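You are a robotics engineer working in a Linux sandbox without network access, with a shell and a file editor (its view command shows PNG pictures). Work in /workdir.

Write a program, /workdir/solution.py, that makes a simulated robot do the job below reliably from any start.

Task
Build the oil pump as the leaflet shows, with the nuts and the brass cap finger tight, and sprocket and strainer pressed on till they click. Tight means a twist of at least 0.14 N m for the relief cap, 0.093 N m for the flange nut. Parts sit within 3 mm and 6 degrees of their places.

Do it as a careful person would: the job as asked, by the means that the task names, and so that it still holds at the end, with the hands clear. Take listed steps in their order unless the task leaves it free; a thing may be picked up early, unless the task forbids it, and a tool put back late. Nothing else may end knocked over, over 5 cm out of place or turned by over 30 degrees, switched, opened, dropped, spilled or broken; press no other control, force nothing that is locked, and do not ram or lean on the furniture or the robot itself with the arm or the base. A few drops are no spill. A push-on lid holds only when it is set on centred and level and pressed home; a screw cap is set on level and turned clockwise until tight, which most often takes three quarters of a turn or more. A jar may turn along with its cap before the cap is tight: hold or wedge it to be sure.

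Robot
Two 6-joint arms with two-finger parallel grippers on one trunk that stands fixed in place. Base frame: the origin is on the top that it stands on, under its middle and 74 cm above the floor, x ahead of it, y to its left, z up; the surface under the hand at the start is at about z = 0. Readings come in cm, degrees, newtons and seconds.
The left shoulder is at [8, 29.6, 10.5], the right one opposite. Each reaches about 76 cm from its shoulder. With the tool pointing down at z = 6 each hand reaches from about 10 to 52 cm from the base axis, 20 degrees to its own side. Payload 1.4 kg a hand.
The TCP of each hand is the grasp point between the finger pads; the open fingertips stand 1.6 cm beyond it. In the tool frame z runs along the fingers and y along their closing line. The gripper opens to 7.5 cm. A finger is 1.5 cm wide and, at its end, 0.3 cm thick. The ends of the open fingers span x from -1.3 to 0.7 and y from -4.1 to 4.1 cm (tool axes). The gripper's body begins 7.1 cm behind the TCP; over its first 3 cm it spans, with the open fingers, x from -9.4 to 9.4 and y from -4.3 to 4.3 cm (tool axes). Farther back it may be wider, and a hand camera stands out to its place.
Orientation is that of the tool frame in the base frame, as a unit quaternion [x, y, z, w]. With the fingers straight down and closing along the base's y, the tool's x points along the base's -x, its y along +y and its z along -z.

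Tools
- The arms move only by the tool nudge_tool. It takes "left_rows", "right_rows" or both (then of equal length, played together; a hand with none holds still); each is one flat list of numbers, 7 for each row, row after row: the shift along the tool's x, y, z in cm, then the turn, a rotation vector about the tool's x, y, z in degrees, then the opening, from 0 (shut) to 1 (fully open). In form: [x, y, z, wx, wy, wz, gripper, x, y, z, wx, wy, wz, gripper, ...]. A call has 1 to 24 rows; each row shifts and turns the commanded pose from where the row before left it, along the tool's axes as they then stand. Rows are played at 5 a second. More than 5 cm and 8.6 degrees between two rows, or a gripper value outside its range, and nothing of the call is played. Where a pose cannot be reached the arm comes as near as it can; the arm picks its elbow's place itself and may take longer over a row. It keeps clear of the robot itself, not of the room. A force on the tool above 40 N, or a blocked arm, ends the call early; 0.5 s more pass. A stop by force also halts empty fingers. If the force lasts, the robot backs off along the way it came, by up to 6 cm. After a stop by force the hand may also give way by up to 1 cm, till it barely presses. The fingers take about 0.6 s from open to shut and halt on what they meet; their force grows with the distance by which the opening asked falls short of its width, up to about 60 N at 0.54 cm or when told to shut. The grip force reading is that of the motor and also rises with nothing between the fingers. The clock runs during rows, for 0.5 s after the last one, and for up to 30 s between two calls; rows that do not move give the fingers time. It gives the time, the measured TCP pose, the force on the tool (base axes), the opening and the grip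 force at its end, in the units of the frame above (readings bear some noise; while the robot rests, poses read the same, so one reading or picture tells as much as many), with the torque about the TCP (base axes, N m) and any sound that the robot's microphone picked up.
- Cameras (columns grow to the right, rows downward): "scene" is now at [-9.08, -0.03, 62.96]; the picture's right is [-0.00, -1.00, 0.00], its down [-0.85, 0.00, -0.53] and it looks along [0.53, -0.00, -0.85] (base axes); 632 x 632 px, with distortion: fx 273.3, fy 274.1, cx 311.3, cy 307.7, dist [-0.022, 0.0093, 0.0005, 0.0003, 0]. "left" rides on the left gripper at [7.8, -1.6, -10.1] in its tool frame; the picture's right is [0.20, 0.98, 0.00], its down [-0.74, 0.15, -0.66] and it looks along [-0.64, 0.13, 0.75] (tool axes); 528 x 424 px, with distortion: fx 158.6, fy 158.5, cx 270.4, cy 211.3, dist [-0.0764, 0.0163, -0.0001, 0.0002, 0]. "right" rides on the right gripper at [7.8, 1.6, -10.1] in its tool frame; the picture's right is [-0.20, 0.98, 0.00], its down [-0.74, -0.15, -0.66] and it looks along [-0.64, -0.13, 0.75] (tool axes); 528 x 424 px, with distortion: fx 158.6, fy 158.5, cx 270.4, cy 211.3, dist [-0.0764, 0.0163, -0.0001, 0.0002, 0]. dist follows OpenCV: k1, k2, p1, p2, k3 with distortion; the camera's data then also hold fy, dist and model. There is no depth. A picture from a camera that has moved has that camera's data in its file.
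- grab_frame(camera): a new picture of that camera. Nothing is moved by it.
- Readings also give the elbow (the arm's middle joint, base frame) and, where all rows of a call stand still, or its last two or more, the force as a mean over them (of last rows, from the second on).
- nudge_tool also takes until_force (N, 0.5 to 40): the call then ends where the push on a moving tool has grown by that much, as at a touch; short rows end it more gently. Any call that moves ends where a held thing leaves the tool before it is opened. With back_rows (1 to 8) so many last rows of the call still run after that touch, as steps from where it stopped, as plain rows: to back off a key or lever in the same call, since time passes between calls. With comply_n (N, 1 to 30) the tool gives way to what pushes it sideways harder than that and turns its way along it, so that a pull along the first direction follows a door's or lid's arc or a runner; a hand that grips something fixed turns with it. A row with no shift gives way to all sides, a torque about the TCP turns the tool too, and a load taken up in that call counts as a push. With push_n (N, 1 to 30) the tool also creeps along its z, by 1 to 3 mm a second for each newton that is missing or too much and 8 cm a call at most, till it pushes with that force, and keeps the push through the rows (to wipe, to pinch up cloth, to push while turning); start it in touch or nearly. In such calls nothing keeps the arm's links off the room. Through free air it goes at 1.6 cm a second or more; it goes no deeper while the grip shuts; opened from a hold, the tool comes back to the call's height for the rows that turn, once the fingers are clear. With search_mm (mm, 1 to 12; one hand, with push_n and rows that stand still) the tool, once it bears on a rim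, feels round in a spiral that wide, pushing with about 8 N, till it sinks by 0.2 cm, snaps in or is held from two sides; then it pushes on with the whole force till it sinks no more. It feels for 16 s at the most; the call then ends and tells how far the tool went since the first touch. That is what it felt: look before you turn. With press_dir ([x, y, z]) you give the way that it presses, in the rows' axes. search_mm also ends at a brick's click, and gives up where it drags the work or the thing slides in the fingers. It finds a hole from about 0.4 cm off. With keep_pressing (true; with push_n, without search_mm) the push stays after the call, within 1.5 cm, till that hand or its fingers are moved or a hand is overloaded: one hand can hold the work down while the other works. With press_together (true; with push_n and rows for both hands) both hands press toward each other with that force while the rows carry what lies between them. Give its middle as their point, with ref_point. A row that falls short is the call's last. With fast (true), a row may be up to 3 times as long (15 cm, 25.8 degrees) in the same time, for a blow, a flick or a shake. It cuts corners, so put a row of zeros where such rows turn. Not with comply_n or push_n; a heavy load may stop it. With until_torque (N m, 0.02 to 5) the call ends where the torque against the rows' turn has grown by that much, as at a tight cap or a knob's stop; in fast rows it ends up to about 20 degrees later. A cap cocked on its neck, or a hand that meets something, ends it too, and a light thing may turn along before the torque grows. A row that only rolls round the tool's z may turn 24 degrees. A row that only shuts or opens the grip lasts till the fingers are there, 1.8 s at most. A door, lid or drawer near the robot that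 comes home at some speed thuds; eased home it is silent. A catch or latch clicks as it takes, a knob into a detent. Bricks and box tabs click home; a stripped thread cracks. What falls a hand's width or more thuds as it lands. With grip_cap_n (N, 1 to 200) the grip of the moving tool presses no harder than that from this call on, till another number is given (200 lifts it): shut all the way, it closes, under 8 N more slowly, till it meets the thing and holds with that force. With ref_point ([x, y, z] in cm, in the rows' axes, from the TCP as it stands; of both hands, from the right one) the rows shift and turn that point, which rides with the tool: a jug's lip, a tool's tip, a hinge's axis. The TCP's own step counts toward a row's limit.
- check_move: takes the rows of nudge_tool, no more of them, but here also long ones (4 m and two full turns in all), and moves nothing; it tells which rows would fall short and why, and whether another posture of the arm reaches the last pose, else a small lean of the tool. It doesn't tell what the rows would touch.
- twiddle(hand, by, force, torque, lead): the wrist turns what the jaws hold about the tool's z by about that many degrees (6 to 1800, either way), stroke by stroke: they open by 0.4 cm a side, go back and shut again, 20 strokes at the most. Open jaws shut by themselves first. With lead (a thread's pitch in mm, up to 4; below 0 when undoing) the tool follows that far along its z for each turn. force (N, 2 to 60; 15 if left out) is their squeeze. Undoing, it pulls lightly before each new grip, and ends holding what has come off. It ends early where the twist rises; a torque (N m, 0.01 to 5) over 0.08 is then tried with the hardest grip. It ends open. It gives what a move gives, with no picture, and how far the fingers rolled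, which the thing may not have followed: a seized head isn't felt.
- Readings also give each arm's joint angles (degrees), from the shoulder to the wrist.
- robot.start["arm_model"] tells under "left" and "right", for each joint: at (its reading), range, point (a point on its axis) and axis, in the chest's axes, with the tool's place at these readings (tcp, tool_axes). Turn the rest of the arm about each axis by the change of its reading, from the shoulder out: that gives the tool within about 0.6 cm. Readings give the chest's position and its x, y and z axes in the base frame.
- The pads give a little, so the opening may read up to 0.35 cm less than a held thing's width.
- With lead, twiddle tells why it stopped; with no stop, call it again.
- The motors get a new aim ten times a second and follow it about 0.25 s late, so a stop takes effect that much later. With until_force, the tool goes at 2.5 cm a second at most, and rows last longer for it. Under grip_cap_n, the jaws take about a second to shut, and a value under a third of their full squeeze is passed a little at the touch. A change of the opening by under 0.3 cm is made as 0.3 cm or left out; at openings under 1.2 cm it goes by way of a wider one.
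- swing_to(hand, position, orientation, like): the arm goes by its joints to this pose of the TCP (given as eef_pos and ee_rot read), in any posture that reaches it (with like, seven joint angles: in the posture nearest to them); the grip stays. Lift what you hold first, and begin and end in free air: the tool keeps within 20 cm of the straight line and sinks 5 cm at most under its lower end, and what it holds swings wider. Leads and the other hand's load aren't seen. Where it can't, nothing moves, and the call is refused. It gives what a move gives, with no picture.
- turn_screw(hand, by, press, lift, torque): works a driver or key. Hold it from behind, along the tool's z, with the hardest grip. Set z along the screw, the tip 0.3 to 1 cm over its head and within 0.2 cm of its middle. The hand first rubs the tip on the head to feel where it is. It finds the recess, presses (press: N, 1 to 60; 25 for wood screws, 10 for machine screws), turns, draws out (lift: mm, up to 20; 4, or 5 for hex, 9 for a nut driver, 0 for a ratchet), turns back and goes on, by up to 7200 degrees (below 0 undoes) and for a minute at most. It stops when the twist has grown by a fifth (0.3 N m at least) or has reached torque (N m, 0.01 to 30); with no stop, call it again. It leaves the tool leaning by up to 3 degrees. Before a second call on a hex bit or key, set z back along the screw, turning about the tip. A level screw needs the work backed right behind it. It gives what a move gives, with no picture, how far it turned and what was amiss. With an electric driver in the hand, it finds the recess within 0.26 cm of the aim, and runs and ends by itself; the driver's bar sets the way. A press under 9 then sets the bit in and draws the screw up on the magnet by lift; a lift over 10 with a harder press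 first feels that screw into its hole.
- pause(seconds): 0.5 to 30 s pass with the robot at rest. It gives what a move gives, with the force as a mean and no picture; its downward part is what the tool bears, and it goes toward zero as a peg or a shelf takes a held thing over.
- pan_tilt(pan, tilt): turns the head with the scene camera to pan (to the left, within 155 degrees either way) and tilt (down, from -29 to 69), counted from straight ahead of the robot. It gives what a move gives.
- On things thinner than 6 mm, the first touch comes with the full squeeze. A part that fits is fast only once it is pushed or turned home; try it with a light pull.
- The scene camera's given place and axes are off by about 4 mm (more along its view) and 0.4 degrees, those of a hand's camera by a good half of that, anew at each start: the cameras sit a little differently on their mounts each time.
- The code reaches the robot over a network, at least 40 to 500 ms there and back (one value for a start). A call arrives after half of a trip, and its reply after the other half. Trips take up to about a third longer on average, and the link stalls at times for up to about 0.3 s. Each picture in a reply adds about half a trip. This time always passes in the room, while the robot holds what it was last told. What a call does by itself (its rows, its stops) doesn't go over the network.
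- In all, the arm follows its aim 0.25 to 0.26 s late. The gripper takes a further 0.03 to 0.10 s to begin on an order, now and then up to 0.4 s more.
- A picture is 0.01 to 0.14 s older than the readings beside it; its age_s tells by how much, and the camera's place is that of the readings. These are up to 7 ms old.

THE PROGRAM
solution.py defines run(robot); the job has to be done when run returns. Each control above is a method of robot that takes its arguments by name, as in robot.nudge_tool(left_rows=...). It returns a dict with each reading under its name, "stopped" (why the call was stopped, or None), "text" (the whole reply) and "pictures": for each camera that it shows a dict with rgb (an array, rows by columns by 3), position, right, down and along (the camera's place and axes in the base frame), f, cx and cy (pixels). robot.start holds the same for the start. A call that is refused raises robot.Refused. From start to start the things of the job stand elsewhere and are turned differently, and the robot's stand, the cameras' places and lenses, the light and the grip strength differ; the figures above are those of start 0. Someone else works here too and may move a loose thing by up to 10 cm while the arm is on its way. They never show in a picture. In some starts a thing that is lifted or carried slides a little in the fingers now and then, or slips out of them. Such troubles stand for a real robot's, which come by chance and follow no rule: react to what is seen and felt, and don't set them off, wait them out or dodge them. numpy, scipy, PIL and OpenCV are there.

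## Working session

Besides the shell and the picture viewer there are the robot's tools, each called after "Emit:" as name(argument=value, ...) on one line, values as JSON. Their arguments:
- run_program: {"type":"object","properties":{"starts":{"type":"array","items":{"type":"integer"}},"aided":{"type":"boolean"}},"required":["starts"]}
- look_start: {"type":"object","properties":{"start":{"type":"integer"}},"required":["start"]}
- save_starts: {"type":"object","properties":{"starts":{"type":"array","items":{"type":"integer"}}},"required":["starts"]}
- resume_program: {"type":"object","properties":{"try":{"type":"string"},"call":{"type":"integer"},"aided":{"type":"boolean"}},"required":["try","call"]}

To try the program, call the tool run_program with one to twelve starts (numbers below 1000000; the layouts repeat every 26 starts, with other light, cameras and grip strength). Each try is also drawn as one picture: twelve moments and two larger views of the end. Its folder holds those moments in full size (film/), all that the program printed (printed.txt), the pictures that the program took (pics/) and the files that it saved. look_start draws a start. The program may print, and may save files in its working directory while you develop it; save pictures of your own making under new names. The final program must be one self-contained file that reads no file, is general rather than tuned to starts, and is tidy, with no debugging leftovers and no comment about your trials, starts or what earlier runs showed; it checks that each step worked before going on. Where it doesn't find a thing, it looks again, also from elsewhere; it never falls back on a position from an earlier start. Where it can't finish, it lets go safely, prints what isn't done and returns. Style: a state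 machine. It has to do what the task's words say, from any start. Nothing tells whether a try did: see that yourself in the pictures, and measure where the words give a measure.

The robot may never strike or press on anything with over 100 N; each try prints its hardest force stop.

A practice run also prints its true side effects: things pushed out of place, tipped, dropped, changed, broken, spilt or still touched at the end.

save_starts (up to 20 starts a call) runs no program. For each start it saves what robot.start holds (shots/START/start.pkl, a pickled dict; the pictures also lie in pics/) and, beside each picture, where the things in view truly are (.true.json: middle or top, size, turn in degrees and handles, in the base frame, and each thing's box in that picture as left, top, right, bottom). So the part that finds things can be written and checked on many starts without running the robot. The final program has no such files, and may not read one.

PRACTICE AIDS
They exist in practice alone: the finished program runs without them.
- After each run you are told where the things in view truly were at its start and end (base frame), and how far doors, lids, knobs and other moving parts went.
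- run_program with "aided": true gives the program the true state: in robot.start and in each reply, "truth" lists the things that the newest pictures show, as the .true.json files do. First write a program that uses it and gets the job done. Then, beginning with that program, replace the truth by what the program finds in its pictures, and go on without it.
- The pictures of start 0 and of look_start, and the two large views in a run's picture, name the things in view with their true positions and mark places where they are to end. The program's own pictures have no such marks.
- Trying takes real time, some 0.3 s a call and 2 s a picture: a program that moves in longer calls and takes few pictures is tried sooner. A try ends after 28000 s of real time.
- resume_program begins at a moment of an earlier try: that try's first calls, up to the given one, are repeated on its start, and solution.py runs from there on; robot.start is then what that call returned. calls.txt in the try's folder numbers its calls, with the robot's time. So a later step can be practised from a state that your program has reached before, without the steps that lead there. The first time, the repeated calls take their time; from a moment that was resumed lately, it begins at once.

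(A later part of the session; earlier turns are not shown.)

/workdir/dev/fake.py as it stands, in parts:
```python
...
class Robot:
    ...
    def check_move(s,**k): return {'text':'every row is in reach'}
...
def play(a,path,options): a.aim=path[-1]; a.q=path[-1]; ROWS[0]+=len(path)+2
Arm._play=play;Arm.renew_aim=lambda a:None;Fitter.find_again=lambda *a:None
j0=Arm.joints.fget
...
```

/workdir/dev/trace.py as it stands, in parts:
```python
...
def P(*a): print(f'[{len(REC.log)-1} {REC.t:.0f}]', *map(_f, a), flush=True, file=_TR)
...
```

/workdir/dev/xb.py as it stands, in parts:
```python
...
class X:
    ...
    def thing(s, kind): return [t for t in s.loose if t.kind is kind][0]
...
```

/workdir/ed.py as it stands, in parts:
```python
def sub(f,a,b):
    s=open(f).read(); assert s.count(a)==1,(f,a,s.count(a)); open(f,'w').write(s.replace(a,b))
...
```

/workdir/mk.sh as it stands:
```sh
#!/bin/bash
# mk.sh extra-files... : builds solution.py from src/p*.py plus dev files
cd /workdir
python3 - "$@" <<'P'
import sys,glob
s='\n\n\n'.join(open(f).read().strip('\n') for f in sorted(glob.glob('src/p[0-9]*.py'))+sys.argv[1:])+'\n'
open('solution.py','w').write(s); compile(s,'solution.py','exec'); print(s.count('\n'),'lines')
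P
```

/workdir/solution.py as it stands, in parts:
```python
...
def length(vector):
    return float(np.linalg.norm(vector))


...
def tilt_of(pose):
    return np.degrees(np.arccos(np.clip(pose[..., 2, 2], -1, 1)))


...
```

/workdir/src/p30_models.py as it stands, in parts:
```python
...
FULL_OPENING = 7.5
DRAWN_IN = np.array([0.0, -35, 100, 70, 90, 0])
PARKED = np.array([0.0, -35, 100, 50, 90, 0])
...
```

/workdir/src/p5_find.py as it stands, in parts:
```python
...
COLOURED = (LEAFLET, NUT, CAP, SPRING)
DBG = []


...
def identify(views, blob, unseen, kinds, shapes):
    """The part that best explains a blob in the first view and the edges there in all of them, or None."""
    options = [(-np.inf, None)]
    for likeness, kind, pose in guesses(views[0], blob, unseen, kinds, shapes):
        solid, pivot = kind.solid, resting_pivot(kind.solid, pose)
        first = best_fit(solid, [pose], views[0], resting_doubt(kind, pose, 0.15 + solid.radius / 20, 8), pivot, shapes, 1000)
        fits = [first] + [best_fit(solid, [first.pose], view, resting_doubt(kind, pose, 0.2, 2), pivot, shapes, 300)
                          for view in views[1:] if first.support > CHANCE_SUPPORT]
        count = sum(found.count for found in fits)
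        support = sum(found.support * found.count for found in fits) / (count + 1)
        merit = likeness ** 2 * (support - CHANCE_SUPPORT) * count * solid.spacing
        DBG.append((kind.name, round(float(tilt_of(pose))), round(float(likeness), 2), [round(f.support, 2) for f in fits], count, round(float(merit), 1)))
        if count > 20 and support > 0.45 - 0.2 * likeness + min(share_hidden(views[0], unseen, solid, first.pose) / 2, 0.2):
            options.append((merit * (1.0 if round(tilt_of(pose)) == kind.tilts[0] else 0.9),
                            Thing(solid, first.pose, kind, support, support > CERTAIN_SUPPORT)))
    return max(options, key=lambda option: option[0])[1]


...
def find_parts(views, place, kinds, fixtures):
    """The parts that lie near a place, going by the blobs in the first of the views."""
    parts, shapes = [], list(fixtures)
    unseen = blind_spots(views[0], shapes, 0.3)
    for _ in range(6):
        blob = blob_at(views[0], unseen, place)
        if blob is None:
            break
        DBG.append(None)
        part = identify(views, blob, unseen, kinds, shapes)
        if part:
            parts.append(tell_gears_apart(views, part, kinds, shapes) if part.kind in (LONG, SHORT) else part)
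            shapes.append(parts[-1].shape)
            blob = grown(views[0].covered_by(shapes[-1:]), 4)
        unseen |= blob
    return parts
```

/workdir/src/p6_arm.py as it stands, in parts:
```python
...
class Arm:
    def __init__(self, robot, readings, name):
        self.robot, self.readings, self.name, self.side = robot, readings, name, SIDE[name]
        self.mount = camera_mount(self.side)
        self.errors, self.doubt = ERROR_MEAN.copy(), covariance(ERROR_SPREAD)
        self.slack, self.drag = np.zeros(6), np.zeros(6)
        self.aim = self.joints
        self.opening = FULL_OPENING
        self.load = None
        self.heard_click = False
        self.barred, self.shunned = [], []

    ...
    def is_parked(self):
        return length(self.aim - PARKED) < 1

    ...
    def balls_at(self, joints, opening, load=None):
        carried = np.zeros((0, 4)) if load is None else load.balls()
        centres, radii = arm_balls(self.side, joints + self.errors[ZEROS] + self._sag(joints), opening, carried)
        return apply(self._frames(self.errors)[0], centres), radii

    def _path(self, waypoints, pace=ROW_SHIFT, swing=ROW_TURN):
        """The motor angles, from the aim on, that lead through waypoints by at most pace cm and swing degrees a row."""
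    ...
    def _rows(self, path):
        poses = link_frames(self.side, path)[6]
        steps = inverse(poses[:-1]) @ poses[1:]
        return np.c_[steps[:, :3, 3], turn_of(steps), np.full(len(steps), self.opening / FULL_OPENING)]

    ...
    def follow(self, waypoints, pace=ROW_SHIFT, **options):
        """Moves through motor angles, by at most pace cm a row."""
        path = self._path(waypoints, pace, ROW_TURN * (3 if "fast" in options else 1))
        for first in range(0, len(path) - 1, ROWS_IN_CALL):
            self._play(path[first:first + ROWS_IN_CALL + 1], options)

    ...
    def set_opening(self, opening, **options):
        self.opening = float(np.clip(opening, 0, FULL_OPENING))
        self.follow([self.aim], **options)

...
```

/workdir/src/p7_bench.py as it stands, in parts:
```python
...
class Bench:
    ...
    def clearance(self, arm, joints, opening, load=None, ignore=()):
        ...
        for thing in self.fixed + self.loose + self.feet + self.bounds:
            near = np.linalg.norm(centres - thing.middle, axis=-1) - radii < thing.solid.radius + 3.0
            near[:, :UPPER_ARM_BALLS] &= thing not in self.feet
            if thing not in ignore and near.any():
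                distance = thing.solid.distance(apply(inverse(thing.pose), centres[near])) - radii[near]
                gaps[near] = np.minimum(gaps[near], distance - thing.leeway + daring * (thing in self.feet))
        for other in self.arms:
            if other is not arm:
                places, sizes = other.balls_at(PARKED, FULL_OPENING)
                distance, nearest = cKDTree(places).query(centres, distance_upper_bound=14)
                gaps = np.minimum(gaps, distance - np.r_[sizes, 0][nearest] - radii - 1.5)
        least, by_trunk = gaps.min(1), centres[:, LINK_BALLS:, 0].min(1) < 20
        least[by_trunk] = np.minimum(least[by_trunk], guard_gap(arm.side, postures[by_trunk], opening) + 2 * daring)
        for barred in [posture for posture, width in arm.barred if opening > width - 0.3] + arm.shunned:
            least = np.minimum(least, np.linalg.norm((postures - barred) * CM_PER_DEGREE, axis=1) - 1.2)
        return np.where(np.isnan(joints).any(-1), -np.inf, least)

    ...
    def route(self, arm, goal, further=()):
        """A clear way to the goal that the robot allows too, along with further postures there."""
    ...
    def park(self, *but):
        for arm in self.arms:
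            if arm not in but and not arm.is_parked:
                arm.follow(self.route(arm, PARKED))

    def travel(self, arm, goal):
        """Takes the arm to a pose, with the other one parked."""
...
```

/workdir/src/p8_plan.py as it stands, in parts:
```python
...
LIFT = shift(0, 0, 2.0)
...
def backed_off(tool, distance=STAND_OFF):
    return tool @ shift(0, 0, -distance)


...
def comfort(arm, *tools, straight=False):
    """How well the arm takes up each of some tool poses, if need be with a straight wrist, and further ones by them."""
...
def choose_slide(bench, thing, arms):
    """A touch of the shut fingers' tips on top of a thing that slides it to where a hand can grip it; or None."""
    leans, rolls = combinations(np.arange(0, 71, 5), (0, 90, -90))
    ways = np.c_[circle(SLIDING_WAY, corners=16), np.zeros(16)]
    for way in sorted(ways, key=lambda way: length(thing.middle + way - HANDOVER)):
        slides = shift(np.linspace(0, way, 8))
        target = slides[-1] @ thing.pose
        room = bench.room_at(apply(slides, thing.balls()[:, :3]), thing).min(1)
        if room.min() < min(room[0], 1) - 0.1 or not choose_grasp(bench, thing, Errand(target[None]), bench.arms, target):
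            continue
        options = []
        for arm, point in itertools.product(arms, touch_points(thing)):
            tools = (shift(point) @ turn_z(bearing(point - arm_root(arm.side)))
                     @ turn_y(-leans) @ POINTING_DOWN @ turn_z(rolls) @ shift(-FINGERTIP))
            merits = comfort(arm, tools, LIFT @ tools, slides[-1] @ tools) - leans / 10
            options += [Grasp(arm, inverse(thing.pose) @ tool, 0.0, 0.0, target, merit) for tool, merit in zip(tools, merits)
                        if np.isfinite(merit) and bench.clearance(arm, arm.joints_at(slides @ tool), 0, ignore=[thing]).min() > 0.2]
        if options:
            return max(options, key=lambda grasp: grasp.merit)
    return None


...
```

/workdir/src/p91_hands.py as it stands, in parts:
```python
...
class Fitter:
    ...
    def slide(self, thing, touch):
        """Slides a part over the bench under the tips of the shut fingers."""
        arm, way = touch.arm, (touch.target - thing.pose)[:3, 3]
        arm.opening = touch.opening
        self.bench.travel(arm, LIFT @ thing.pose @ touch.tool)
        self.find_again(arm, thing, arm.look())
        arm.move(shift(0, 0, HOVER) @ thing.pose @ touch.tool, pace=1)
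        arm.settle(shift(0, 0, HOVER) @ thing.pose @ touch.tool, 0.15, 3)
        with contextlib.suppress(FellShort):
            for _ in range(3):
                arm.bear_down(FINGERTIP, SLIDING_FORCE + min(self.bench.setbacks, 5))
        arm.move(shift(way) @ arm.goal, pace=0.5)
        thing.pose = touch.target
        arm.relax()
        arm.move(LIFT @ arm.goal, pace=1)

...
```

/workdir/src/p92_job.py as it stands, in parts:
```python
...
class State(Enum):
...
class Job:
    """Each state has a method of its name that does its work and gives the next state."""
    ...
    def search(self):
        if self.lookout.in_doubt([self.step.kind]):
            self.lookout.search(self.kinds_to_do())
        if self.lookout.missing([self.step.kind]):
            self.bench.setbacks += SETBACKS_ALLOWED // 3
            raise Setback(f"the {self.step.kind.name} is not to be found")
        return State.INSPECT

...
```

```bash
cd /workdir && cat > dev/peek.py <<'E'
def _peek(j):
    a, o = j.bench.arms
    for x in (a, o): x.follow([np.r_[x.aim[0], DRAWN_IN[1:]], PARKED])
    a.set_opening(2.5)
    Q = [[73,41,97,-15,87,86], [81,46,67,17,93,0], [79,56,46,34,91,0], [83,41,73,19,103,12], [74,59.5,45,38,60.3,-37], [82,51,53,38,103,16], [78,55,51,35,85,-9], [82,58,45,39,105,18]]
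    for dq in ((0,0,0), (-40,0,0), (-90,0,0), (-140,0,0), (60,0,0), (0,-25,10), (0,-45,20), (0,30,-40), (-90,30,-40)):
        o.follow([PARKED + (*dq, 0, 0, 0)]); out = []
        for q in Q:
            q = np.array(q, float); path = np.vstack([a._path([np.r_[60, DRAWN_IN[1:]], q - (12, 0, 0, 0, 0, 0)])[::4], np.linspace(q - (12, 0, 0, 0, 0, 0), q + (3, 0, 0, 0, 0, 0), 16)])
            t = a.robot.check_move(right_rows=a._rows(path).ravel().tolist())['text']; m = re.search(r'row (\d+): the arm would meet the (\w+)', t)
            out.append(m and (round(float(path[int(m[1])][0] - q[0])), m[2][0]))
        P(dq, out)
    return State.DONE
Job.get_ready = _peek
E
./mk.sh dev/trace.py dev/peek.py
```

```text
2614 lines
```

Emit:
run_program(starts=[117], aided=true)

```text
start 117: the program ran to its end; ended at 34 s after 85 calls; force stops 0; side effects: none; picture: runs/031_start117/film.png
truly, at the start (base frame, cm): long shaft gear middle [24.5, 80.4, 3.7], turned 78.0 degrees; pump cover middle [10.9, 49.8, 1.1], turned 39.0 degrees; relief piston middle [4.7, 16.4, 2.1], turned 151.0 degrees; relief spring middle [16.2, 13.7, 1.3], turned 177.0 degrees; flange nut middle [17.9, 29.1, 0.6], turned 14.0 degrees; flange nut middle [26.2, 14.2, 0.6], turned 108.0 degrees; flange nut middle [24.9, 6.0, 0.6], turned 101.0 degrees; relief cap middle [20.1, 0.5, 1.5], turned -42.0 degrees; drive sprocket middle [21.9, 69.6, 0.7], turned -104.0 degrees; oil strainer middle [9.2, 64.2, 1.6], turned 35.0 degrees; leaflet middle [49.8, 50.4, 13.3], turned -77.0 degrees; engine oil bottle middle [63.0, -20.0, 10.2], turned -89.0 degrees
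truly, at the end (base frame, cm): long shaft gear middle [24.5, 80.4, 3.7], turned 78.0 degrees; pump cover middle [10.9, 49.8, 1.1], turned 39.0 degrees; relief piston middle [4.7, 16.4, 2.1], turned 151.0 degrees; relief spring middle [16.2, 13.7, 1.3], turned 177.0 degrees; flange nut middle [17.9, 29.1, 0.6], turned 14.0 degrees; flange nut middle [26.2, 14.2, 0.6], turned 108.0 degrees; flange nut middle [24.9, 6.0, 0.6], turned 101.0 degrees; relief cap middle [20.1, 0.5, 1.5], turned -42.0 degrees; oil strainer middle [9.2, 64.2, 1.6], turned 35.0 degrees; engine oil bottle middle [63.0, -20.0, 10.2], turned -89.0 degrees
Not done: long shaft gear, short shaft gear, pump cover, flange nut, flange nut, flange nut, relief piston, relief spring, relief cap, drive sprocket, oil strainer
```

```bash
cd /workdir && cat runs/031_start117/trace.txt | cut -c1-170
```

```text
[12 7] (0, 0, 0) [(1, 'o'), (0, 'o'), (-2, 'o'), (1, 'o'), (1, 'o'), (0, 'o'), (2, 'o'), (-1, 'r')]
[21 9] (-40, 0, 0) [None, (1, 'o'), (2, 'o'), (1, 'o'), (1, 'o'), (1, 'o'), (2, 'o'), (-1, 'r')]
[30 12] (-90, 0, 0) [None, (0, 'o'), (1, 'o'), (-3, 'o'), (3, 'o'), (-3, 'o'), (2, 'o'), (-2, 'o')]
[39 14] (-140, 0, 0) [None, (-8, 'o'), (-7, 'o'), (-13, 'o'), (0, 'o'), (-10, 'o'), (-4, 'o'), (-9, 'o')]
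[49 21] (60, 0, 0) [(-12, 'o'), (-16, 'o'), (-15, 'o'), (-16, 'o'), (-12, 'o'), (-16, 'o'), (-15, 'o'), (-17, 'o')]
[58 24] (0, -25, 10) [(1, 'o'), (0, 'o'), (1, 'o'), (0, 'o'), (1, 'o'), (0, 'o'), (1, 'o'), (-1, 'r')]
[67 25] (0, -45, 20) [(1, 'o'), (0, 'o'), (1, 'o'), (0, 'o'), (1, 'o'), (0, 'o'), (1, 'o'), (-1, 'r')]
[76 29] (0, 30, -40) [(1, 'o'), (0, 'o'), (2, 'o'), (1, 'o'), (1, 'o'), (1, 'o'), (2, 'o'), (-1, 'r')]
[85 33] (-90, 30, -40) [None, (2, 'o'), (3, 'o'), (3, 'o'), (3, 'o'), (3, 'o'), (3, 'o'), (-1, 'r')]
[85 33] END 20.02 0.76
```

```bash
cd /workdir && grep -n "PARKED" src/p*.py | cut -c1-150; python3 - <<'E'
from ed import *
f='src/p6_arm.py'
sub(f,'length(self.aim - PARKED) < 1','length(self.aim - self.parking) < 1')
sub(f,'''        self.aim = self.joints
''','''        self.aim, self.parking = self.joints, PARKED
''')
f='src/p7_bench.py'
sub(f,'other.balls_at(PARKED, FULL_OPENING)','other.balls_at(other.parking, FULL_OPENING)')
sub(f,'''        for arm in self.arms:
            if arm not in but and not arm.is_parked:
                arm.follow(self.route(arm, PARKED))
''','''        """Parks the arms; after setbacks swung outward, which makes room and bares other parts of the bench."""
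        for arm in self.arms:
            if arm not in but:
                arm.parking = PARKED - (40 * (self.setbacks % 8 > 0), 0, 0, 0, 0, 0)
                if not arm.is_parked:
                    arm.follow(self.route(arm, arm.parking))
''')
sub('src/p91_hands.py','self.bench.travel(arm, LIFT @ thing.pose @ touch.tool)','self.bench.travel(arm, backed_off(thing.pose @ touch.tool))')
sub('src/p8_plan.py','comfort(arm, tools, LIFT @ tools, slides[-1] @ tools)','comfort(arm, tools, backed_off(tools), slides[-1] @ tools)')
f='src/p5_find.py'
sub(f,'DBG = []\n','')
sub(f,'''        DBG.append((kind.name, round(float(tilt_of(pose))), round(float(likeness), 2), [round(f.support, 2) for f in fits], count, round(float(merit), 1)))
''','')
sub(f,'''        DBG.append(None)
''','')
sub('dev/fake.py',"Arm._play=play;","Arm.set_opening=lambda a,o,**k: setattr(a,'opening',float(np.clip(o,0,7.5)));Arm._play=play;")
E
./mk.sh; awk 'length>125' solution.py | wc -l; awk 'length>120' solution.py | wc -l; python3 -m pyflakes solution.py 2>&1 | head; sed -n 1,30p solution.py | head -5; cat src/p2_solid.py; sed -n 1,96p src/p30_models.py
```

```text
src/p30_models.py:89:PARKED = np.array([0.0, -35, 100, 50, 90, 0])
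src/p6_arm.py:72:        return length(self.aim - PARKED) < 1
src/p7_bench.py:53:                places, sizes = other.balls_at(PARKED, FULL_OPENING)
src/p7_bench.py:140:                arm.follow(self.route(arm, PARKED))
src/p90_lookout.py:27:                arm.follow([PARKED + (swing, 0, 0, 0, 0, 0)])
src/p92_job.py:108:            arm.follow([np.r_[arm.aim[0], DRAWN_IN[1:]], PARKED])
2503 lines
8
23
python3.13: No module named pyflakes
import contextlib
import itertools
import math
import re
from collections import Counter
# ---------------------------------------------------------------------------
# Shapes: stacks of prisms and cones that know their own edges
# ---------------------------------------------------------------------------

def circle(radius, x=0.0, y=0.0, corners=36):
    angles = np.arange(corners) * 2 * np.pi / corners
    return np.c_[x + radius * np.cos(angles), y + radius * np.sin(angles)]


def rectangle(width, depth, x=0.0, y=0.0):
    return np.array([(-1, -1), (1, -1), (1, 1), (-1, 1)]) * (width / 2, depth / 2) + (x, y)


def hull(*outlines):
    points = np.vstack(outlines)
    return points[ConvexHull(points).vertices]


def toothed(teeth, flank):
    """The outline of a wheel; flank lists (radius, half width) from a tooth's root to its tip."""
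    tooth = [(r, -w, 0) for r, w in flank] + [(r, w, 0) for r, w in flank[::-1]]
    return np.vstack([apply(turn_z(360 * k / teeth), tooth)[:, :2] for k in range(teeth)])


HIDDEN, FAINT, CLEAR = range(3)


@dataclass
class Layer:
    """An outline drawn from height low to high; a convex one may end there in another outline, head.

    shows tells how well the lower rim, the upper rim and the corners between them can be seen:
    a faint edge counts only where it borders on the background.
    """
    outline: np.ndarray
    low: float
    high: float
    head: np.ndarray = None
    hole: bool = False
    shows: tuple = (CLEAR, CLEAR, CLEAR)

    def rings(self):
        head = self.outline if self.head is None else self.head
        return [np.c_[ring, np.full(len(ring), z)] for ring, z in ((self.outline, self.low), (head, self.high))]

    def shell(self):
        """Points on the walls, no more than a few cm apart."""
        rings = np.linspace(*self.rings(), 2 + int((self.high - self.low) / 3))
        turned_on = np.roll(rings, -1, 1)
        return np.linspace(rings, turned_on, 1 + int(np.abs(turned_on - rings).max() / 3), False).reshape(-1, 3)

    def walls(self):
        foot, head = self.rings()
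        return unit(np.cross(np.roll(foot, -1, 0) - foot, head - foot))


def bore(outline, low, high):
    return Layer(outline, low, high, hole=True, shows=(CLEAR if low == 0 else HIDDEN, CLEAR, HIDDEN))


def turned(profile, x=0.0, y=0.0):
    """The layers of a round piece, from its profile as (height, radius) pairs."""
    return [Layer(circle(r0, x, y), z0, z1, None if r0 == r1 else circle(r1, x, y), shows=(FAINT, FAINT, FAINT))
            for (z0, r0), (z1, r1) in zip(profile, profile[1:]) if z1 > z0]


class Solid:
    """Layers, each added to or bored out of those before; band is (low, high, radius) of a dark ring on it."""
    CELL = 0.04
    CREASE = math.cos(math.radians(40))

    def __init__(self, layers, spacing=0.15, band=None):
        self.spacing = spacing
        self.pieces = [layer.shell() for layer in layers if not layer.hole]
        corners = np.vstack(self.pieces)
        self.corners = corners[ConvexHull(corners).vertices]
        self.least, self.most = corners.min(0), corners.max(0)
        self.middle, self.radius = (self.least + self.most) / 2, length(self.most - self.least) / 2
        self.layers = [(layer, self._inside_test(layer)) for layer in layers]
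        samples = [edge for layer in layers for edge in self._edges(layer, spacing)]
        points, along, first, second, shows = (np.concatenate(column) for column in zip(*samples))
        around = [self.contains(points + 0.08 * (a * unit(first + second) + b * unit(first - second)))
                  for a, b in ((1, 0), (-1, 0), (0, 1), (0, -1))]
        sharp = np.sum(first * second, 1) < self.CREASE
        real = (~around[0] & around[1]) & (shows != HIDDEN) & ~(sharp & (around[2] != around[3]))
        samples = [[column[real] for column in (points, along, first, second, sharp & (shows == CLEAR), ~real)]]
        for height, sign in zip(band or (), (1, -1)):
            out, always = np.c_[circle(1), np.zeros(36)], np.ones(36, bool)
            samples.append((out * band[2] + height * UP, sign * np.cross(UP, out), out, out, always, always))
        self.points, self.along, *self.faces, self.clear, self.dark_on_left = map(np.concatenate, zip(*samples))

    def _inside_test(self, layer):
        if layer.head is not None:
            walls = layer.walls()
            offsets = np.sum(walls * layer.rings()[0], 1)
            return lambda points: np.all(points @ walls.T < offsets, 1)
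        size = np.ceil((self.most - self.least)[:2] / self.CELL).astype(int) + 2
        corners = np.round((layer.outline - self.least[:2]) / self.CELL * 16).astype(np.int32)
        mask = cv2.fillPoly(np.zeros(size[::-1], np.uint8), [corners], 1, shift=4).T > 0
        return lambda points: mask[tuple(np.round((points[:, :2] - self.least[:2]) / self.CELL).astype(int).T)]

    @staticmethod
    def _edges(layer, spacing):
        """Yields points on edges, with the edge's direction, its two faces' normals and how it shows."""
        foot, head = layer.rings()
        walls = layer.walls() * (-1 if layer.hole else 1)
        for shows, ring, normal in zip(layer.shows, (foot, head), (-UP, UP)):
            sides = np.roll(ring, -1, 0) - ring
            ends = np.r_[0, np.cumsum(np.linalg.norm(sides, axis=1))]
            number = max(16, int(ends[-1] / spacing))
            marks = (np.arange(number) + 0.5) * ends[-1] / number
            side = np.searchsorted(ends, marks) - 1
            along = unit(sides[side])
            for sign in (1, -1):
                yield (ring[side] + along * (marks - ends[side])[:, None], along, walls[side],
                       np.tile(sign * normal, (number, 1)), np.full(number, shows))
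        number = int(np.linalg.norm(head - foot, axis=1).max() / spacing)
        for k in range(number):
            yield (foot + (head - foot) * (k + 0.5) / number, unit(head - foot), walls, np.roll(walls, 1, 0),
                   np.full(len(foot), layer.shows[2]))

    def contains(self, points):
        result = np.zeros(points.shape[:-1], bool)
        near = np.all((points > self.least) & (points < self.most), axis=-1)
        points = points[near]
        inside = np.zeros(len(points), bool)
        for layer, test in self.layers:
            level = np.flatnonzero((points[:, 2] >= layer.low) & (points[:, 2] < layer.high))
            inside[level[test(points[level])]] = not layer.hole
        result[near] = inside
        return result

    def hides(self, points, eye):
        """Which of the points the solid hides from the eye (all in the solid's frame)."""
        rays = eye - points
        reach = np.linalg.norm(rays, axis=1)
        rays = rays / reach[:, None] + 1e-9
        a, b = (self.least - points) / rays, (self.most - points) / rays
        enter = np.maximum(np.minimum(a, b).max(1), 0.1)
        leave = np.minimum(np.maximum(a, b).min(1), reach)
        crossing = np.flatnonzero(leave > enter)
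        steps = enter[crossing, None] + (leave - enter)[crossing, None] * np.linspace(0.02, 1, 36) ** 1.5
        hidden = np.zeros(len(points), bool)
        hidden[crossing] = self.contains(points[crossing, None] + steps[..., None] * rays[crossing, None]).any(1)
        return hidden

    def edges_seen_from(self, eye):
        first, second = (np.sum(face * (eye - self.points), 1) > 0 for face in self.faces)
        index = np.flatnonzero((first != second) | (self.clear & first))
        lifted = self.points[index] + 0.07 * unit(self.faces[0][index] + self.faces[1][index])
        return index[~self.hides(lifted, eye)]

    @cached_property
    def _distance_field(self):
        cell = max(0.08, (self.most - self.least).max() / 100)
        origin = self.least - 1.5 + cell / 2
        axes = [np.arange(low, high + 1.5, cell) for low, high in zip(origin, self.most)]
        outside = ~self.contains(np.stack(np.meshgrid(*axes, indexing="ij"), -1))
        return origin, cell, (ndimage.distance_transform_edt(outside) - 0.5) * cell

    def distance(self, points):
        """How far points in the solid's frame are from it, at the least."""
        origin, cell, distances = self._distance_field
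        cells = (points - origin) / cell
        nearest = np.clip(cells, 0, np.array(distances.shape) - 1)
        within = distances[tuple(np.moveaxis(np.round(nearest).astype(int), -1, 0))]
        return np.sign(within) * np.hypot(within, np.linalg.norm(cells - nearest, axis=-1) * cell)
# ---------------------------------------------------------------------------
# The pump. Its frame lies on the bench under the middle between the gears, with
# x toward the relief valve; each part's frame lies at its foot, on its axis.
# ---------------------------------------------------------------------------

WORKPLACE, BENCH_TOP = np.array([56.0, 35.0]), np.array([66.0, 41.0])
SHAFTS = ((-1.6, 0.0), (1.6, 0.0))
STUDS = ((-5.2, 0.0), (2.4, 3.5), (2.4, -3.5))
VALVE = (7.2, 0.0)
PORT = (-2.4, 6.0)
PLATE_SIZE, PLATE_MIDDLE = (19.6, 15.0), (1.0, 1.32)
PLATE_TOP, POCKET_FLOOR, BODY_TOP, VALVE_TOP, STUD_TOP = 0.77, 2.58, 4.8, 5.57, 6.95
COVER_PLATE = 0.8


def body_outline(inset):
    return hull(*(circle(radius - inset, x, y) for radius, x, y in (
        (1.27, -5.24, 0), (1.49, 2.38, -3.28), (1.76, 7.14, 0.02), (1.7, -2.35, 5.92), (1.39, -2.5, -2.29))))


PLATE_LAYERS = [
    Layer(rectangle(*PLATE_SIZE, *PLATE_MIDDLE), 0, PLATE_TOP - 0.13, shows=(FAINT, FAINT, HIDDEN)),
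    Layer(rectangle(*np.subtract(PLATE_SIZE, 0.15), *PLATE_MIDDLE), PLATE_TOP - 0.13, PLATE_TOP,
          shows=(HIDDEN, FAINT, HIDDEN))]
METAL_LAYERS = [
    *(Layer(circle(0.72, PLATE_MIDDLE[0] + x, PLATE_MIDDLE[1] + y), PLATE_TOP, PLATE_TOP + 0.12,
            shows=(CLEAR, FAINT, HIDDEN)) for x in (-8.6, 8.6) for y in (-6.3, 6.3)),
    *(Layer(circle(0.55, PLATE_MIDDLE[0] + x, PLATE_MIDDLE[1] + y), PLATE_TOP + 0.12, PLATE_TOP + 0.55,
            shows=(HIDDEN, HIDDEN, HIDDEN)) for x in (-8.6, 8.6) for y in (-6.3, 6.3)),
    Layer(body_outline(0), PLATE_TOP, BODY_TOP - 0.07, shows=(HIDDEN, CLEAR, HIDDEN)),
    Layer(body_outline(0.07), BODY_TOP - 0.07, BODY_TOP, shows=(HIDDEN, FAINT, HIDDEN)),
    Layer(circle(1.0, *VALVE), BODY_TOP, VALVE_TOP, shows=(CLEAR, FAINT, FAINT)),
    *(Layer(circle(0.38, *stud), BODY_TOP, STUD_TOP, shows=(CLEAR, FAINT, FAINT)) for stud in STUDS),
    *(bore(circle(1.99, *shaft), POCKET_FLOOR, BODY_TOP) for shaft in SHAFTS),
    *(bore(circle(0.73, *shaft), PLATE_TOP, POCKET_FLOOR) for shaft in SHAFTS),
    bore(circle(0.71, *VALVE), 1.0, VALVE_TOP),
    bore(circle(0.815, *PORT), 1.0, BODY_TOP)]
BODY = Solid(PLATE_LAYERS + METAL_LAYERS, 0.25)
BODY_BUT_BLUE = Solid([Layer(rectangle(5.2, 0.8, 0, -5.6), PLATE_TOP - 0.1, PLATE_TOP), *METAL_LAYERS], 5)

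GEAR_WHEEL = Layer(toothed(10, ((1.2, 0.21), (1.55, 0.2), (1.91, 0.07))), 1.42, 3.58, shows=(CLEAR, CLEAR, FAINT))
GEAR_FOOT = turned(((0, 0.58), (0.12, 0.7), (1.42, 0.7)))
LONG_GEAR = Solid([*GEAR_FOOT, GEAR_WHEEL,
                   *turned(((3.58, 0.7), (5.7, 0.7), (5.8, 0.6), (5.8, 0.49), (7.28, 0.49), (7.4, 0.37)))])
SHORT_GEAR = Solid([*GEAR_FOOT, GEAR_WHEEL, *turned(((3.58, 0.7), (4.68, 0.7), (4.8, 0.58)))])
COVER = Solid([
    Layer(hull(*(circle(1.07, *stud) for stud in STUDS), *(circle(2.55, *shaft) for shaft in SHAFTS)), 0, COVER_PLATE),
    Layer(hull(*(circle(1.16, *shaft) for shaft in SHAFTS)), COVER_PLATE, 2.2, shows=(FAINT, CLEAR, FAINT)),
    *(bore(circle(0.47, *stud), 0, COVER_PLATE) for stud in STUDS),
    *(bore(circle(0.74, *shaft), 0, 2.2) for shaft in SHAFTS)], 0.2)
NUT = Solid([*turned(((0, 0.85), (0.1, 0.85), (0.26, 0.72))),
             Layer(circle(0.745, corners=6), 0.26, 1.05, shows=(CLEAR, CLEAR, FAINT)), bore(circle(0.41), 0, 1.05)], 0.1)
PISTON = Solid(turned(((0, 0.58), (0.1, 0.68), (1.9, 0.68), (1.96, 0.62), (1.96, 0.3), (4.1, 0.3), (4.2, 0.2))), 0.1,
               band=(0.77, 0.96, 0.68))
SPRING = Solid([*turned(((0, 0.6), (2.6, 0.6))), bore(circle(0.44), 0.01, 2.6)], 0.1)
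CAP = Solid([Layer(circle(1.52, corners=6), 0, 2.83, shows=(CLEAR, FAINT, CLEAR)),
             Layer(circle(1.52, corners=6), 2.83, 2.9, circle(1.43, corners=6), shows=(FAINT, FAINT, FAINT)),
             bore(circle(1.03), 0, 2.6)])
SPROCKET = Solid([Layer(toothed(18, ((2.33, 0.255), (2.7, 0.055))), 0, 0.38, shows=(FAINT, CLEAR, HIDDEN)),
                  Layer(circle(1.08), 0.38, 1.4), bore(circle(0.55), 0, 1.4)])
STRAINER = Solid(turned(((0, 0.66), (0.15, 0.81), (1.5, 0.81), (1.5, 1.08), (1.75, 1.08), (1.75, 0.81), (5.47, 0.81),
                         (6.5, 2.4), (7.4, 2.4))))

LARGE_RACK = Solid([Layer(rectangle(17.0, 5.66), 0, 1.6, shows=(FAINT, CLEAR, FAINT)),
                    Layer(rectangle(20.6, 2.4), 0, 0.3, shows=(HIDDEN, HIDDEN, HIDDEN)),
                    *(bore(circle(0.75, x), 0.3, 1.6) for x in (-5.7, 0, 5.7))], 0.3)
SMALL_RACK = Solid([Layer(rectangle(11.0, 4.0), 0, 1.3, shows=(FAINT, CLEAR, FAINT)),
                    Layer(rectangle(14.6, 2.4), 0, 0.3, shows=(HIDDEN, HIDDEN, HIDDEN)),
                    *(bore(circle(0.7, x), 0.3, 1.3) for x in (-2.7, 2.7))], 0.3)
LEAFLET_SHEET = Layer(rectangle(42.2, 0.35), 0, 26.1, rectangle(42.2, 0.35, 0, 15), shows=(FAINT, FAINT, FAINT))
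LEAFLET = Solid([LEAFLET_SHEET,
                 Layer(rectangle(41.6, 19, 0, 9.6), 0, 24, rectangle(30, 0.3, 0, 14.1), shows=(HIDDEN, HIDDEN, HIDDEN))], 0.6)
BACK_WALL = Solid([Layer(rectangle(140, 4, 0, 42), 0, 80),
                   *(Layer(rectangle(16, 12, x, 34), 0, 24) for x in (-62, 62))], 5)


# ---------------------------------------------------------------------------
# The arms' build
# ---------------------------------------------------------------------------

SIDE = {"right": 1, "left": -1}
JOINT_AXES = (2, 1, 1, 1, 0, 2)
JOINT_LEAST = np.array([-148.0, -88, 2, -88, 2, -118])
JOINT_MOST = np.array([173.0, 118, 175, 88, 178, 118])
SHOULDER_OUT, UPPER_ARM, FOREARM, ELBOW_KINK, WRIST = 2.0, 26.4, 25.22, 13.76, 7.4
WRIST_TO_TOOL = np.array([4.4, 0.0, 16.63])
FULL_OPENING = 7.5
DRAWN_IN = np.array([0.0, -35, 100, 70, 90, 0])
PARKED = np.array([0.0, -35, 100, 50, 90, 0])
UPPER_ARM_BALLS, LINK_BALLS = 4, 13
POINTING_DOWN = turn_y(180)
# Cross-sections of a finger in the tool frame: z, back and front in x, inner and outer face in y.
FINGER = ((-4.81, -5.87, 0.65, 0.286, 2.244), (-1.25, -3.02, 0.65, 0.11, 0.761),
          (1.27, -0.60, 0.65, -0.013, 0.311), (1.374, -0.16, 0.50, -0.018, 0.15))
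POLE = Solid([Layer(rectangle(6, 6), 3, 66, rectangle(18, 8, -6))], 5)
POLE_FOOT = Solid([Layer(rectangle(10, 10), 0, 3)], 5)
```

```bash
cd /workdir && ls && wc -l src/*.py solution.py && cat mk.sh && ls runs | tail -5
```

```text
bad
bak
dev
ed.py
lib.py
mk.sh
pics
runs
shots
solution.py
src
start0
tmp
tools.py
tr
    66 src/explore_base.py
   125 src/p1_geom.py
   167 src/p2_solid.py
   213 src/p30_models.py
   119 src/p35_kinds.py
   267 src/p4_view.py
   219 src/p5_find.py
   267 src/p6_arm.py
   153 src/p7_bench.py
   237 src/p8_plan.py
   154 src/p90_lookout.py
   330 src/p91_hands.py
   230 src/p92_job.py
    79 src/x_survey.py
  2503 solution.py
  5129 total
#!/bin/bash
# mk.sh extra-files... : builds solution.py from src/p*.py plus dev files
cd /workdir
python3 - "$@" <<'P'
import sys,glob
s='\n\n\n'.join(open(f).read().strip('\n') for f in sorted(glob.glob('src/p[0-9]*.py'))+sys.argv[1:])+'\n'
open('solution.py','w').write(s); compile(s,'solution.py','exec'); print(s.count('\n'),'lines')
P
030_start81
030_start91
030_start97
030_start98
031_start117
```

```bash
cd /workdir && cat src/p1_geom.py src/p2_solid.py
```

```text
import contextlib
import itertools
import math
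import re
from collections import Counter
from dataclasses import dataclass, field
from enum import Enum, auto
from functools import cached_property, lru_cache, partial

import cv2
import numpy as np
from scipy import ndimage
from scipy.spatial import ConvexHull, cKDTree
from scipy.spatial.transform import Rotation


# ---------------------------------------------------------------------------
# Poses: 4 x 4 matrices, in centimetres and degrees
# ---------------------------------------------------------------------------

UP = np.array([0.0, 0.0, 1.0])


def shift(x, y=None, z=None):
    offset = np.asarray(x, float) if y is None else np.stack(np.broadcast_arrays(x, y, z), -1)
    pose = np.tile(np.eye(4), offset.shape[:-1] + (1, 1))
    pose[..., :3, 3] = offset
    return pose


def turn(vector):
    """The pose that turns by a rotation vector."""
    pose = np.eye(4)
    pose[:3, :3] = cv2.Rodrigues(np.radians(np.asarray(vector, float)))[0]
    return pose


def turn_round(axis, angle):
    a, b = (axis + 1) % 3, (axis + 2) % 3
    pose = np.tile(np.eye(4), np.shape(angle) + (1, 1))
    pose[..., a, a] = pose[..., b, b] = np.cos(np.radians(angle))
    pose[..., b, a] = np.sin(np.radians(angle))
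    pose[..., a, b] = -pose[..., b, a]
    return pose


def turn_x(angle):
    return turn_round(0, angle)


def turn_y(angle):
    return turn_round(1, angle)


def turn_z(angle):
    return turn_round(2, angle)


def turn_of(pose):
    """The rotation vector of a pose."""
    return Rotation.from_matrix(pose[..., :3, :3]).as_rotvec(degrees=True)


def turn_about(point, vector):
    return shift(point) @ turn(vector) @ shift(-np.asarray(point))


def inverse(pose):
    back = pose.copy()
    back[..., :3, :3] = np.swapaxes(pose[..., :3, :3], -1, -2)
    back[..., :3, 3:] = -back[..., :3, :3] @ pose[..., :3, 3:]
    return back


def apply(pose, points):
    """Carries a point or a row of points along with a pose, or with each of many."""
    points = np.asarray(points, float)
    offset = pose[..., :3, 3] if points.ndim == 1 else pose[..., None, :3, 3]
    return points @ np.swapaxes(pose[..., :3, :3], -1, -2) + offset


def difference(a, b):
    """The shift and the turn, in the outer frame's axes, that take pose a to pose b."""
    return np.r_[b[:3, 3] - a[:3, 3], turn_of(b @ inverse(a))]


def straying(a, b):
    """The shift and the turn, in the axes of pose a, that take it to pose b."""
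    return difference(np.eye(4), inverse(a) @ b)


def moved(pose, step):
    return shift(step[:3]) @ turn_about(pose[:3, 3], step[3:]) @ pose


def length(vector):
    return float(np.linalg.norm(vector))


def unit(vectors):
    vectors = np.asarray(vectors, float)
    return vectors / (np.linalg.norm(vectors, axis=-1, keepdims=True) + 1e-12)


def wrap(angle, period=360.0):
    return (angle + period / 2) % period - period / 2


def bearing(vector):
    return math.degrees(math.atan2(vector[1], vector[0]))


def turn_between(a, b):
    """The shortest rotation vector that takes direction a to direction b."""
    axis = np.cross(a, b)
    return unit(axis) * math.degrees(math.atan2(length(axis), np.dot(a, b)))


def tilt_of(pose):
    return np.degrees(np.arccos(np.clip(pose[..., 2, 2], -1, 1)))


def combinations(*axes):
    """Each combination of the axes' values, as one flat array for each axis."""
    return [column.ravel() for column in np.meshgrid(*axes, indexing="ij")]
# ---------------------------------------------------------------------------
# Shapes: stacks of prisms and cones that know their own edges
# ---------------------------------------------------------------------------

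def circle(radius, x=0.0, y=0.0, corners=36):
    angles = np.arange(corners) * 2 * np.pi / corners
    return np.c_[x + radius * np.cos(angles), y + radius * np.sin(angles)]


def rectangle(width, depth, x=0.0, y=0.0):
    return np.array([(-1, -1), (1, -1), (1, 1), (-1, 1)]) * (width / 2, depth / 2) + (x, y)


def hull(*outlines):
    points = np.vstack(outlines)
    return points[ConvexHull(points).vertices]


def toothed(teeth, flank):
    """The outline of a wheel; flank lists (radius, half width) from a tooth's root to its tip."""
    tooth = [(r, -w, 0) for r, w in flank] + [(r, w, 0) for r, w in flank[::-1]]
    return np.vstack([apply(turn_z(360 * k / teeth), tooth)[:, :2] for k in range(teeth)])


HIDDEN, FAINT, CLEAR = range(3)


@dataclass
class Layer:
    """An outline drawn from height low to high; a convex one may end there in another outline, head.

    shows tells how well the lower rim, the upper rim and the corners between them can be seen:
    a faint edge counts only where it borders on the background.
    """
    outline: np.ndarray
    low: float
    high: float
    head: np.ndarray = None
    hole: bool = False
    shows: tuple = (CLEAR, CLEAR, CLEAR)

    def rings(self):
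        head = self.outline if self.head is None else self.head
        return [np.c_[ring, np.full(len(ring), z)] for ring, z in ((self.outline, self.low), (head, self.high))]

    def shell(self):
        """Points on the walls, no more than a few cm apart."""
        rings = np.linspace(*self.rings(), 2 + int((self.high - self.low) / 3))
        turned_on = np.roll(rings, -1, 1)
        return np.linspace(rings, turned_on, 1 + int(np.abs(turned_on - rings).max() / 3), False).reshape(-1, 3)

    def walls(self):
        foot, head = self.rings()
        return unit(np.cross(np.roll(foot, -1, 0) - foot, head - foot))


def bore(outline, low, high):
    return Layer(outline, low, high, hole=True, shows=(CLEAR if low == 0 else HIDDEN, CLEAR, HIDDEN))


def turned(profile, x=0.0, y=0.0):
    """The layers of a round piece, from its profile as (height, radius) pairs."""
    return [Layer(circle(r0, x, y), z0, z1, None if r0 == r1 else circle(r1, x, y), shows=(FAINT, FAINT, FAINT))
            for (z0, r0), (z1, r1) in zip(profile, profile[1:]) if z1 > z0]


class Solid:
    """Layers, each added to or bored out of those before; band is (low, high, radius) of a dark ring on it."""
    CELL = 0.04
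    CREASE = math.cos(math.radians(40))

    def __init__(self, layers, spacing=0.15, band=None):
        self.spacing = spacing
        self.pieces = [layer.shell() for layer in layers if not layer.hole]
        corners = np.vstack(self.pieces)
        self.corners = corners[ConvexHull(corners).vertices]
        self.least, self.most = corners.min(0), corners.max(0)
        self.middle, self.radius = (self.least + self.most) / 2, length(self.most - self.least) / 2
        self.layers = [(layer, self._inside_test(layer)) for layer in layers]
        samples = [edge for layer in layers for edge in self._edges(layer, spacing)]
        points, along, first, second, shows = (np.concatenate(column) for column in zip(*samples))
        around = [self.contains(points + 0.08 * (a * unit(first + second) + b * unit(first - second)))
                  for a, b in ((1, 0), (-1, 0), (0, 1), (0, -1))]
        sharp = np.sum(first * second, 1) < self.CREASE
        real = (~around[0] & around[1]) & (shows != HIDDEN) & ~(sharp & (around[2] != around[3]))
        samples = [[column[real] for column in (points, along, first, second, sharp & (shows == CLEAR), ~real)]]
        for height, sign in zip(band or (), (1, -1)):
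            out, always = np.c_[circle(1), np.zeros(36)], np.ones(36, bool)
            samples.append((out * band[2] + height * UP, sign * np.cross(UP, out), out, out, always, always))
        self.points, self.along, *self.faces, self.clear, self.dark_on_left = map(np.concatenate, zip(*samples))

    def _inside_test(self, layer):
        if layer.head is not None:
            walls = layer.walls()
            offsets = np.sum(walls * layer.rings()[0], 1)
            return lambda points: np.all(points @ walls.T < offsets, 1)
        size = np.ceil((self.most - self.least)[:2] / self.CELL).astype(int) + 2
        corners = np.round((layer.outline - self.least[:2]) / self.CELL * 16).astype(np.int32)
        mask = cv2.fillPoly(np.zeros(size[::-1], np.uint8), [corners], 1, shift=4).T > 0
        return lambda points: mask[tuple(np.round((points[:, :2] - self.least[:2]) / self.CELL).astype(int).T)]

    @staticmethod
    def _edges(layer, spacing):
        """Yields points on edges, with the edge's direction, its two faces' normals and how it shows."""
        foot, head = layer.rings()
        walls = layer.walls() * (-1 if layer.hole else 1)
        for shows, ring, normal in zip(layer.shows, (foot, head), (-UP, UP)):
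            sides = np.roll(ring, -1, 0) - ring
            ends = np.r_[0, np.cumsum(np.linalg.norm(sides, axis=1))]
            number = max(16, int(ends[-1] / spacing))
            marks = (np.arange(number) + 0.5) * ends[-1] / number
            side = np.searchsorted(ends, marks) - 1
            along = unit(sides[side])
            for sign in (1, -1):
                yield (ring[side] + along * (marks - ends[side])[:, None], along, walls[side],
                       np.tile(sign * normal, (number, 1)), np.full(number, shows))
        number = int(np.linalg.norm(head - foot, axis=1).max() / spacing)
        for k in range(number):
            yield (foot + (head - foot) * (k + 0.5) / number, unit(head - foot), walls, np.roll(walls, 1, 0),
                   np.full(len(foot), layer.shows[2]))

    def contains(self, points):
        result = np.zeros(points.shape[:-1], bool)
        near = np.all((points > self.least) & (points < self.most), axis=-1)
        points = points[near]
        inside = np.zeros(len(points), bool)
        for layer, test in self.layers:
            level = np.flatnonzero((points[:, 2] >= layer.low) & (points[:, 2] < layer.high))
            inside[level[test(points[level])]] = not layer.hole
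        result[near] = inside
        return result

    def hides(self, points, eye):
        """Which of the points the solid hides from the eye (all in the solid's frame)."""
        rays = eye - points
        reach = np.linalg.norm(rays, axis=1)
        rays = rays / reach[:, None] + 1e-9
        a, b = (self.least - points) / rays, (self.most - points) / rays
        enter = np.maximum(np.minimum(a, b).max(1), 0.1)
        leave = np.minimum(np.maximum(a, b).min(1), reach)
        crossing = np.flatnonzero(leave > enter)
        steps = enter[crossing, None] + (leave - enter)[crossing, None] * np.linspace(0.02, 1, 36) ** 1.5
        hidden = np.zeros(len(points), bool)
        hidden[crossing] = self.contains(points[crossing, None] + steps[..., None] * rays[crossing, None]).any(1)
        return hidden

    def edges_seen_from(self, eye):
        first, second = (np.sum(face * (eye - self.points), 1) > 0 for face in self.faces)
        index = np.flatnonzero((first != second) | (self.clear & first))
        lifted = self.points[index] + 0.07 * unit(self.faces[0][index] + self.faces[1][index])
        return index[~self.hides(lifted, eye)]

    @cached_property
    def _distance_field(self):
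        cell = max(0.08, (self.most - self.least).max() / 100)
        origin = self.least - 1.5 + cell / 2
        axes = [np.arange(low, high + 1.5, cell) for low, high in zip(origin, self.most)]
        outside = ~self.contains(np.stack(np.meshgrid(*axes, indexing="ij"), -1))
        return origin, cell, (ndimage.distance_transform_edt(outside) - 0.5) * cell

    def distance(self, points):
        """How far points in the solid's frame are from it, at the least."""
        origin, cell, distances = self._distance_field
        cells = (points - origin) / cell
        nearest = np.clip(cells, 0, np.array(distances.shape) - 1)
        within = distances[tuple(np.moveaxis(np.round(nearest).astype(int), -1, 0))]
        return np.sign(within) * np.hypot(within, np.linalg.norm(cells - nearest, axis=-1) * cell)
```

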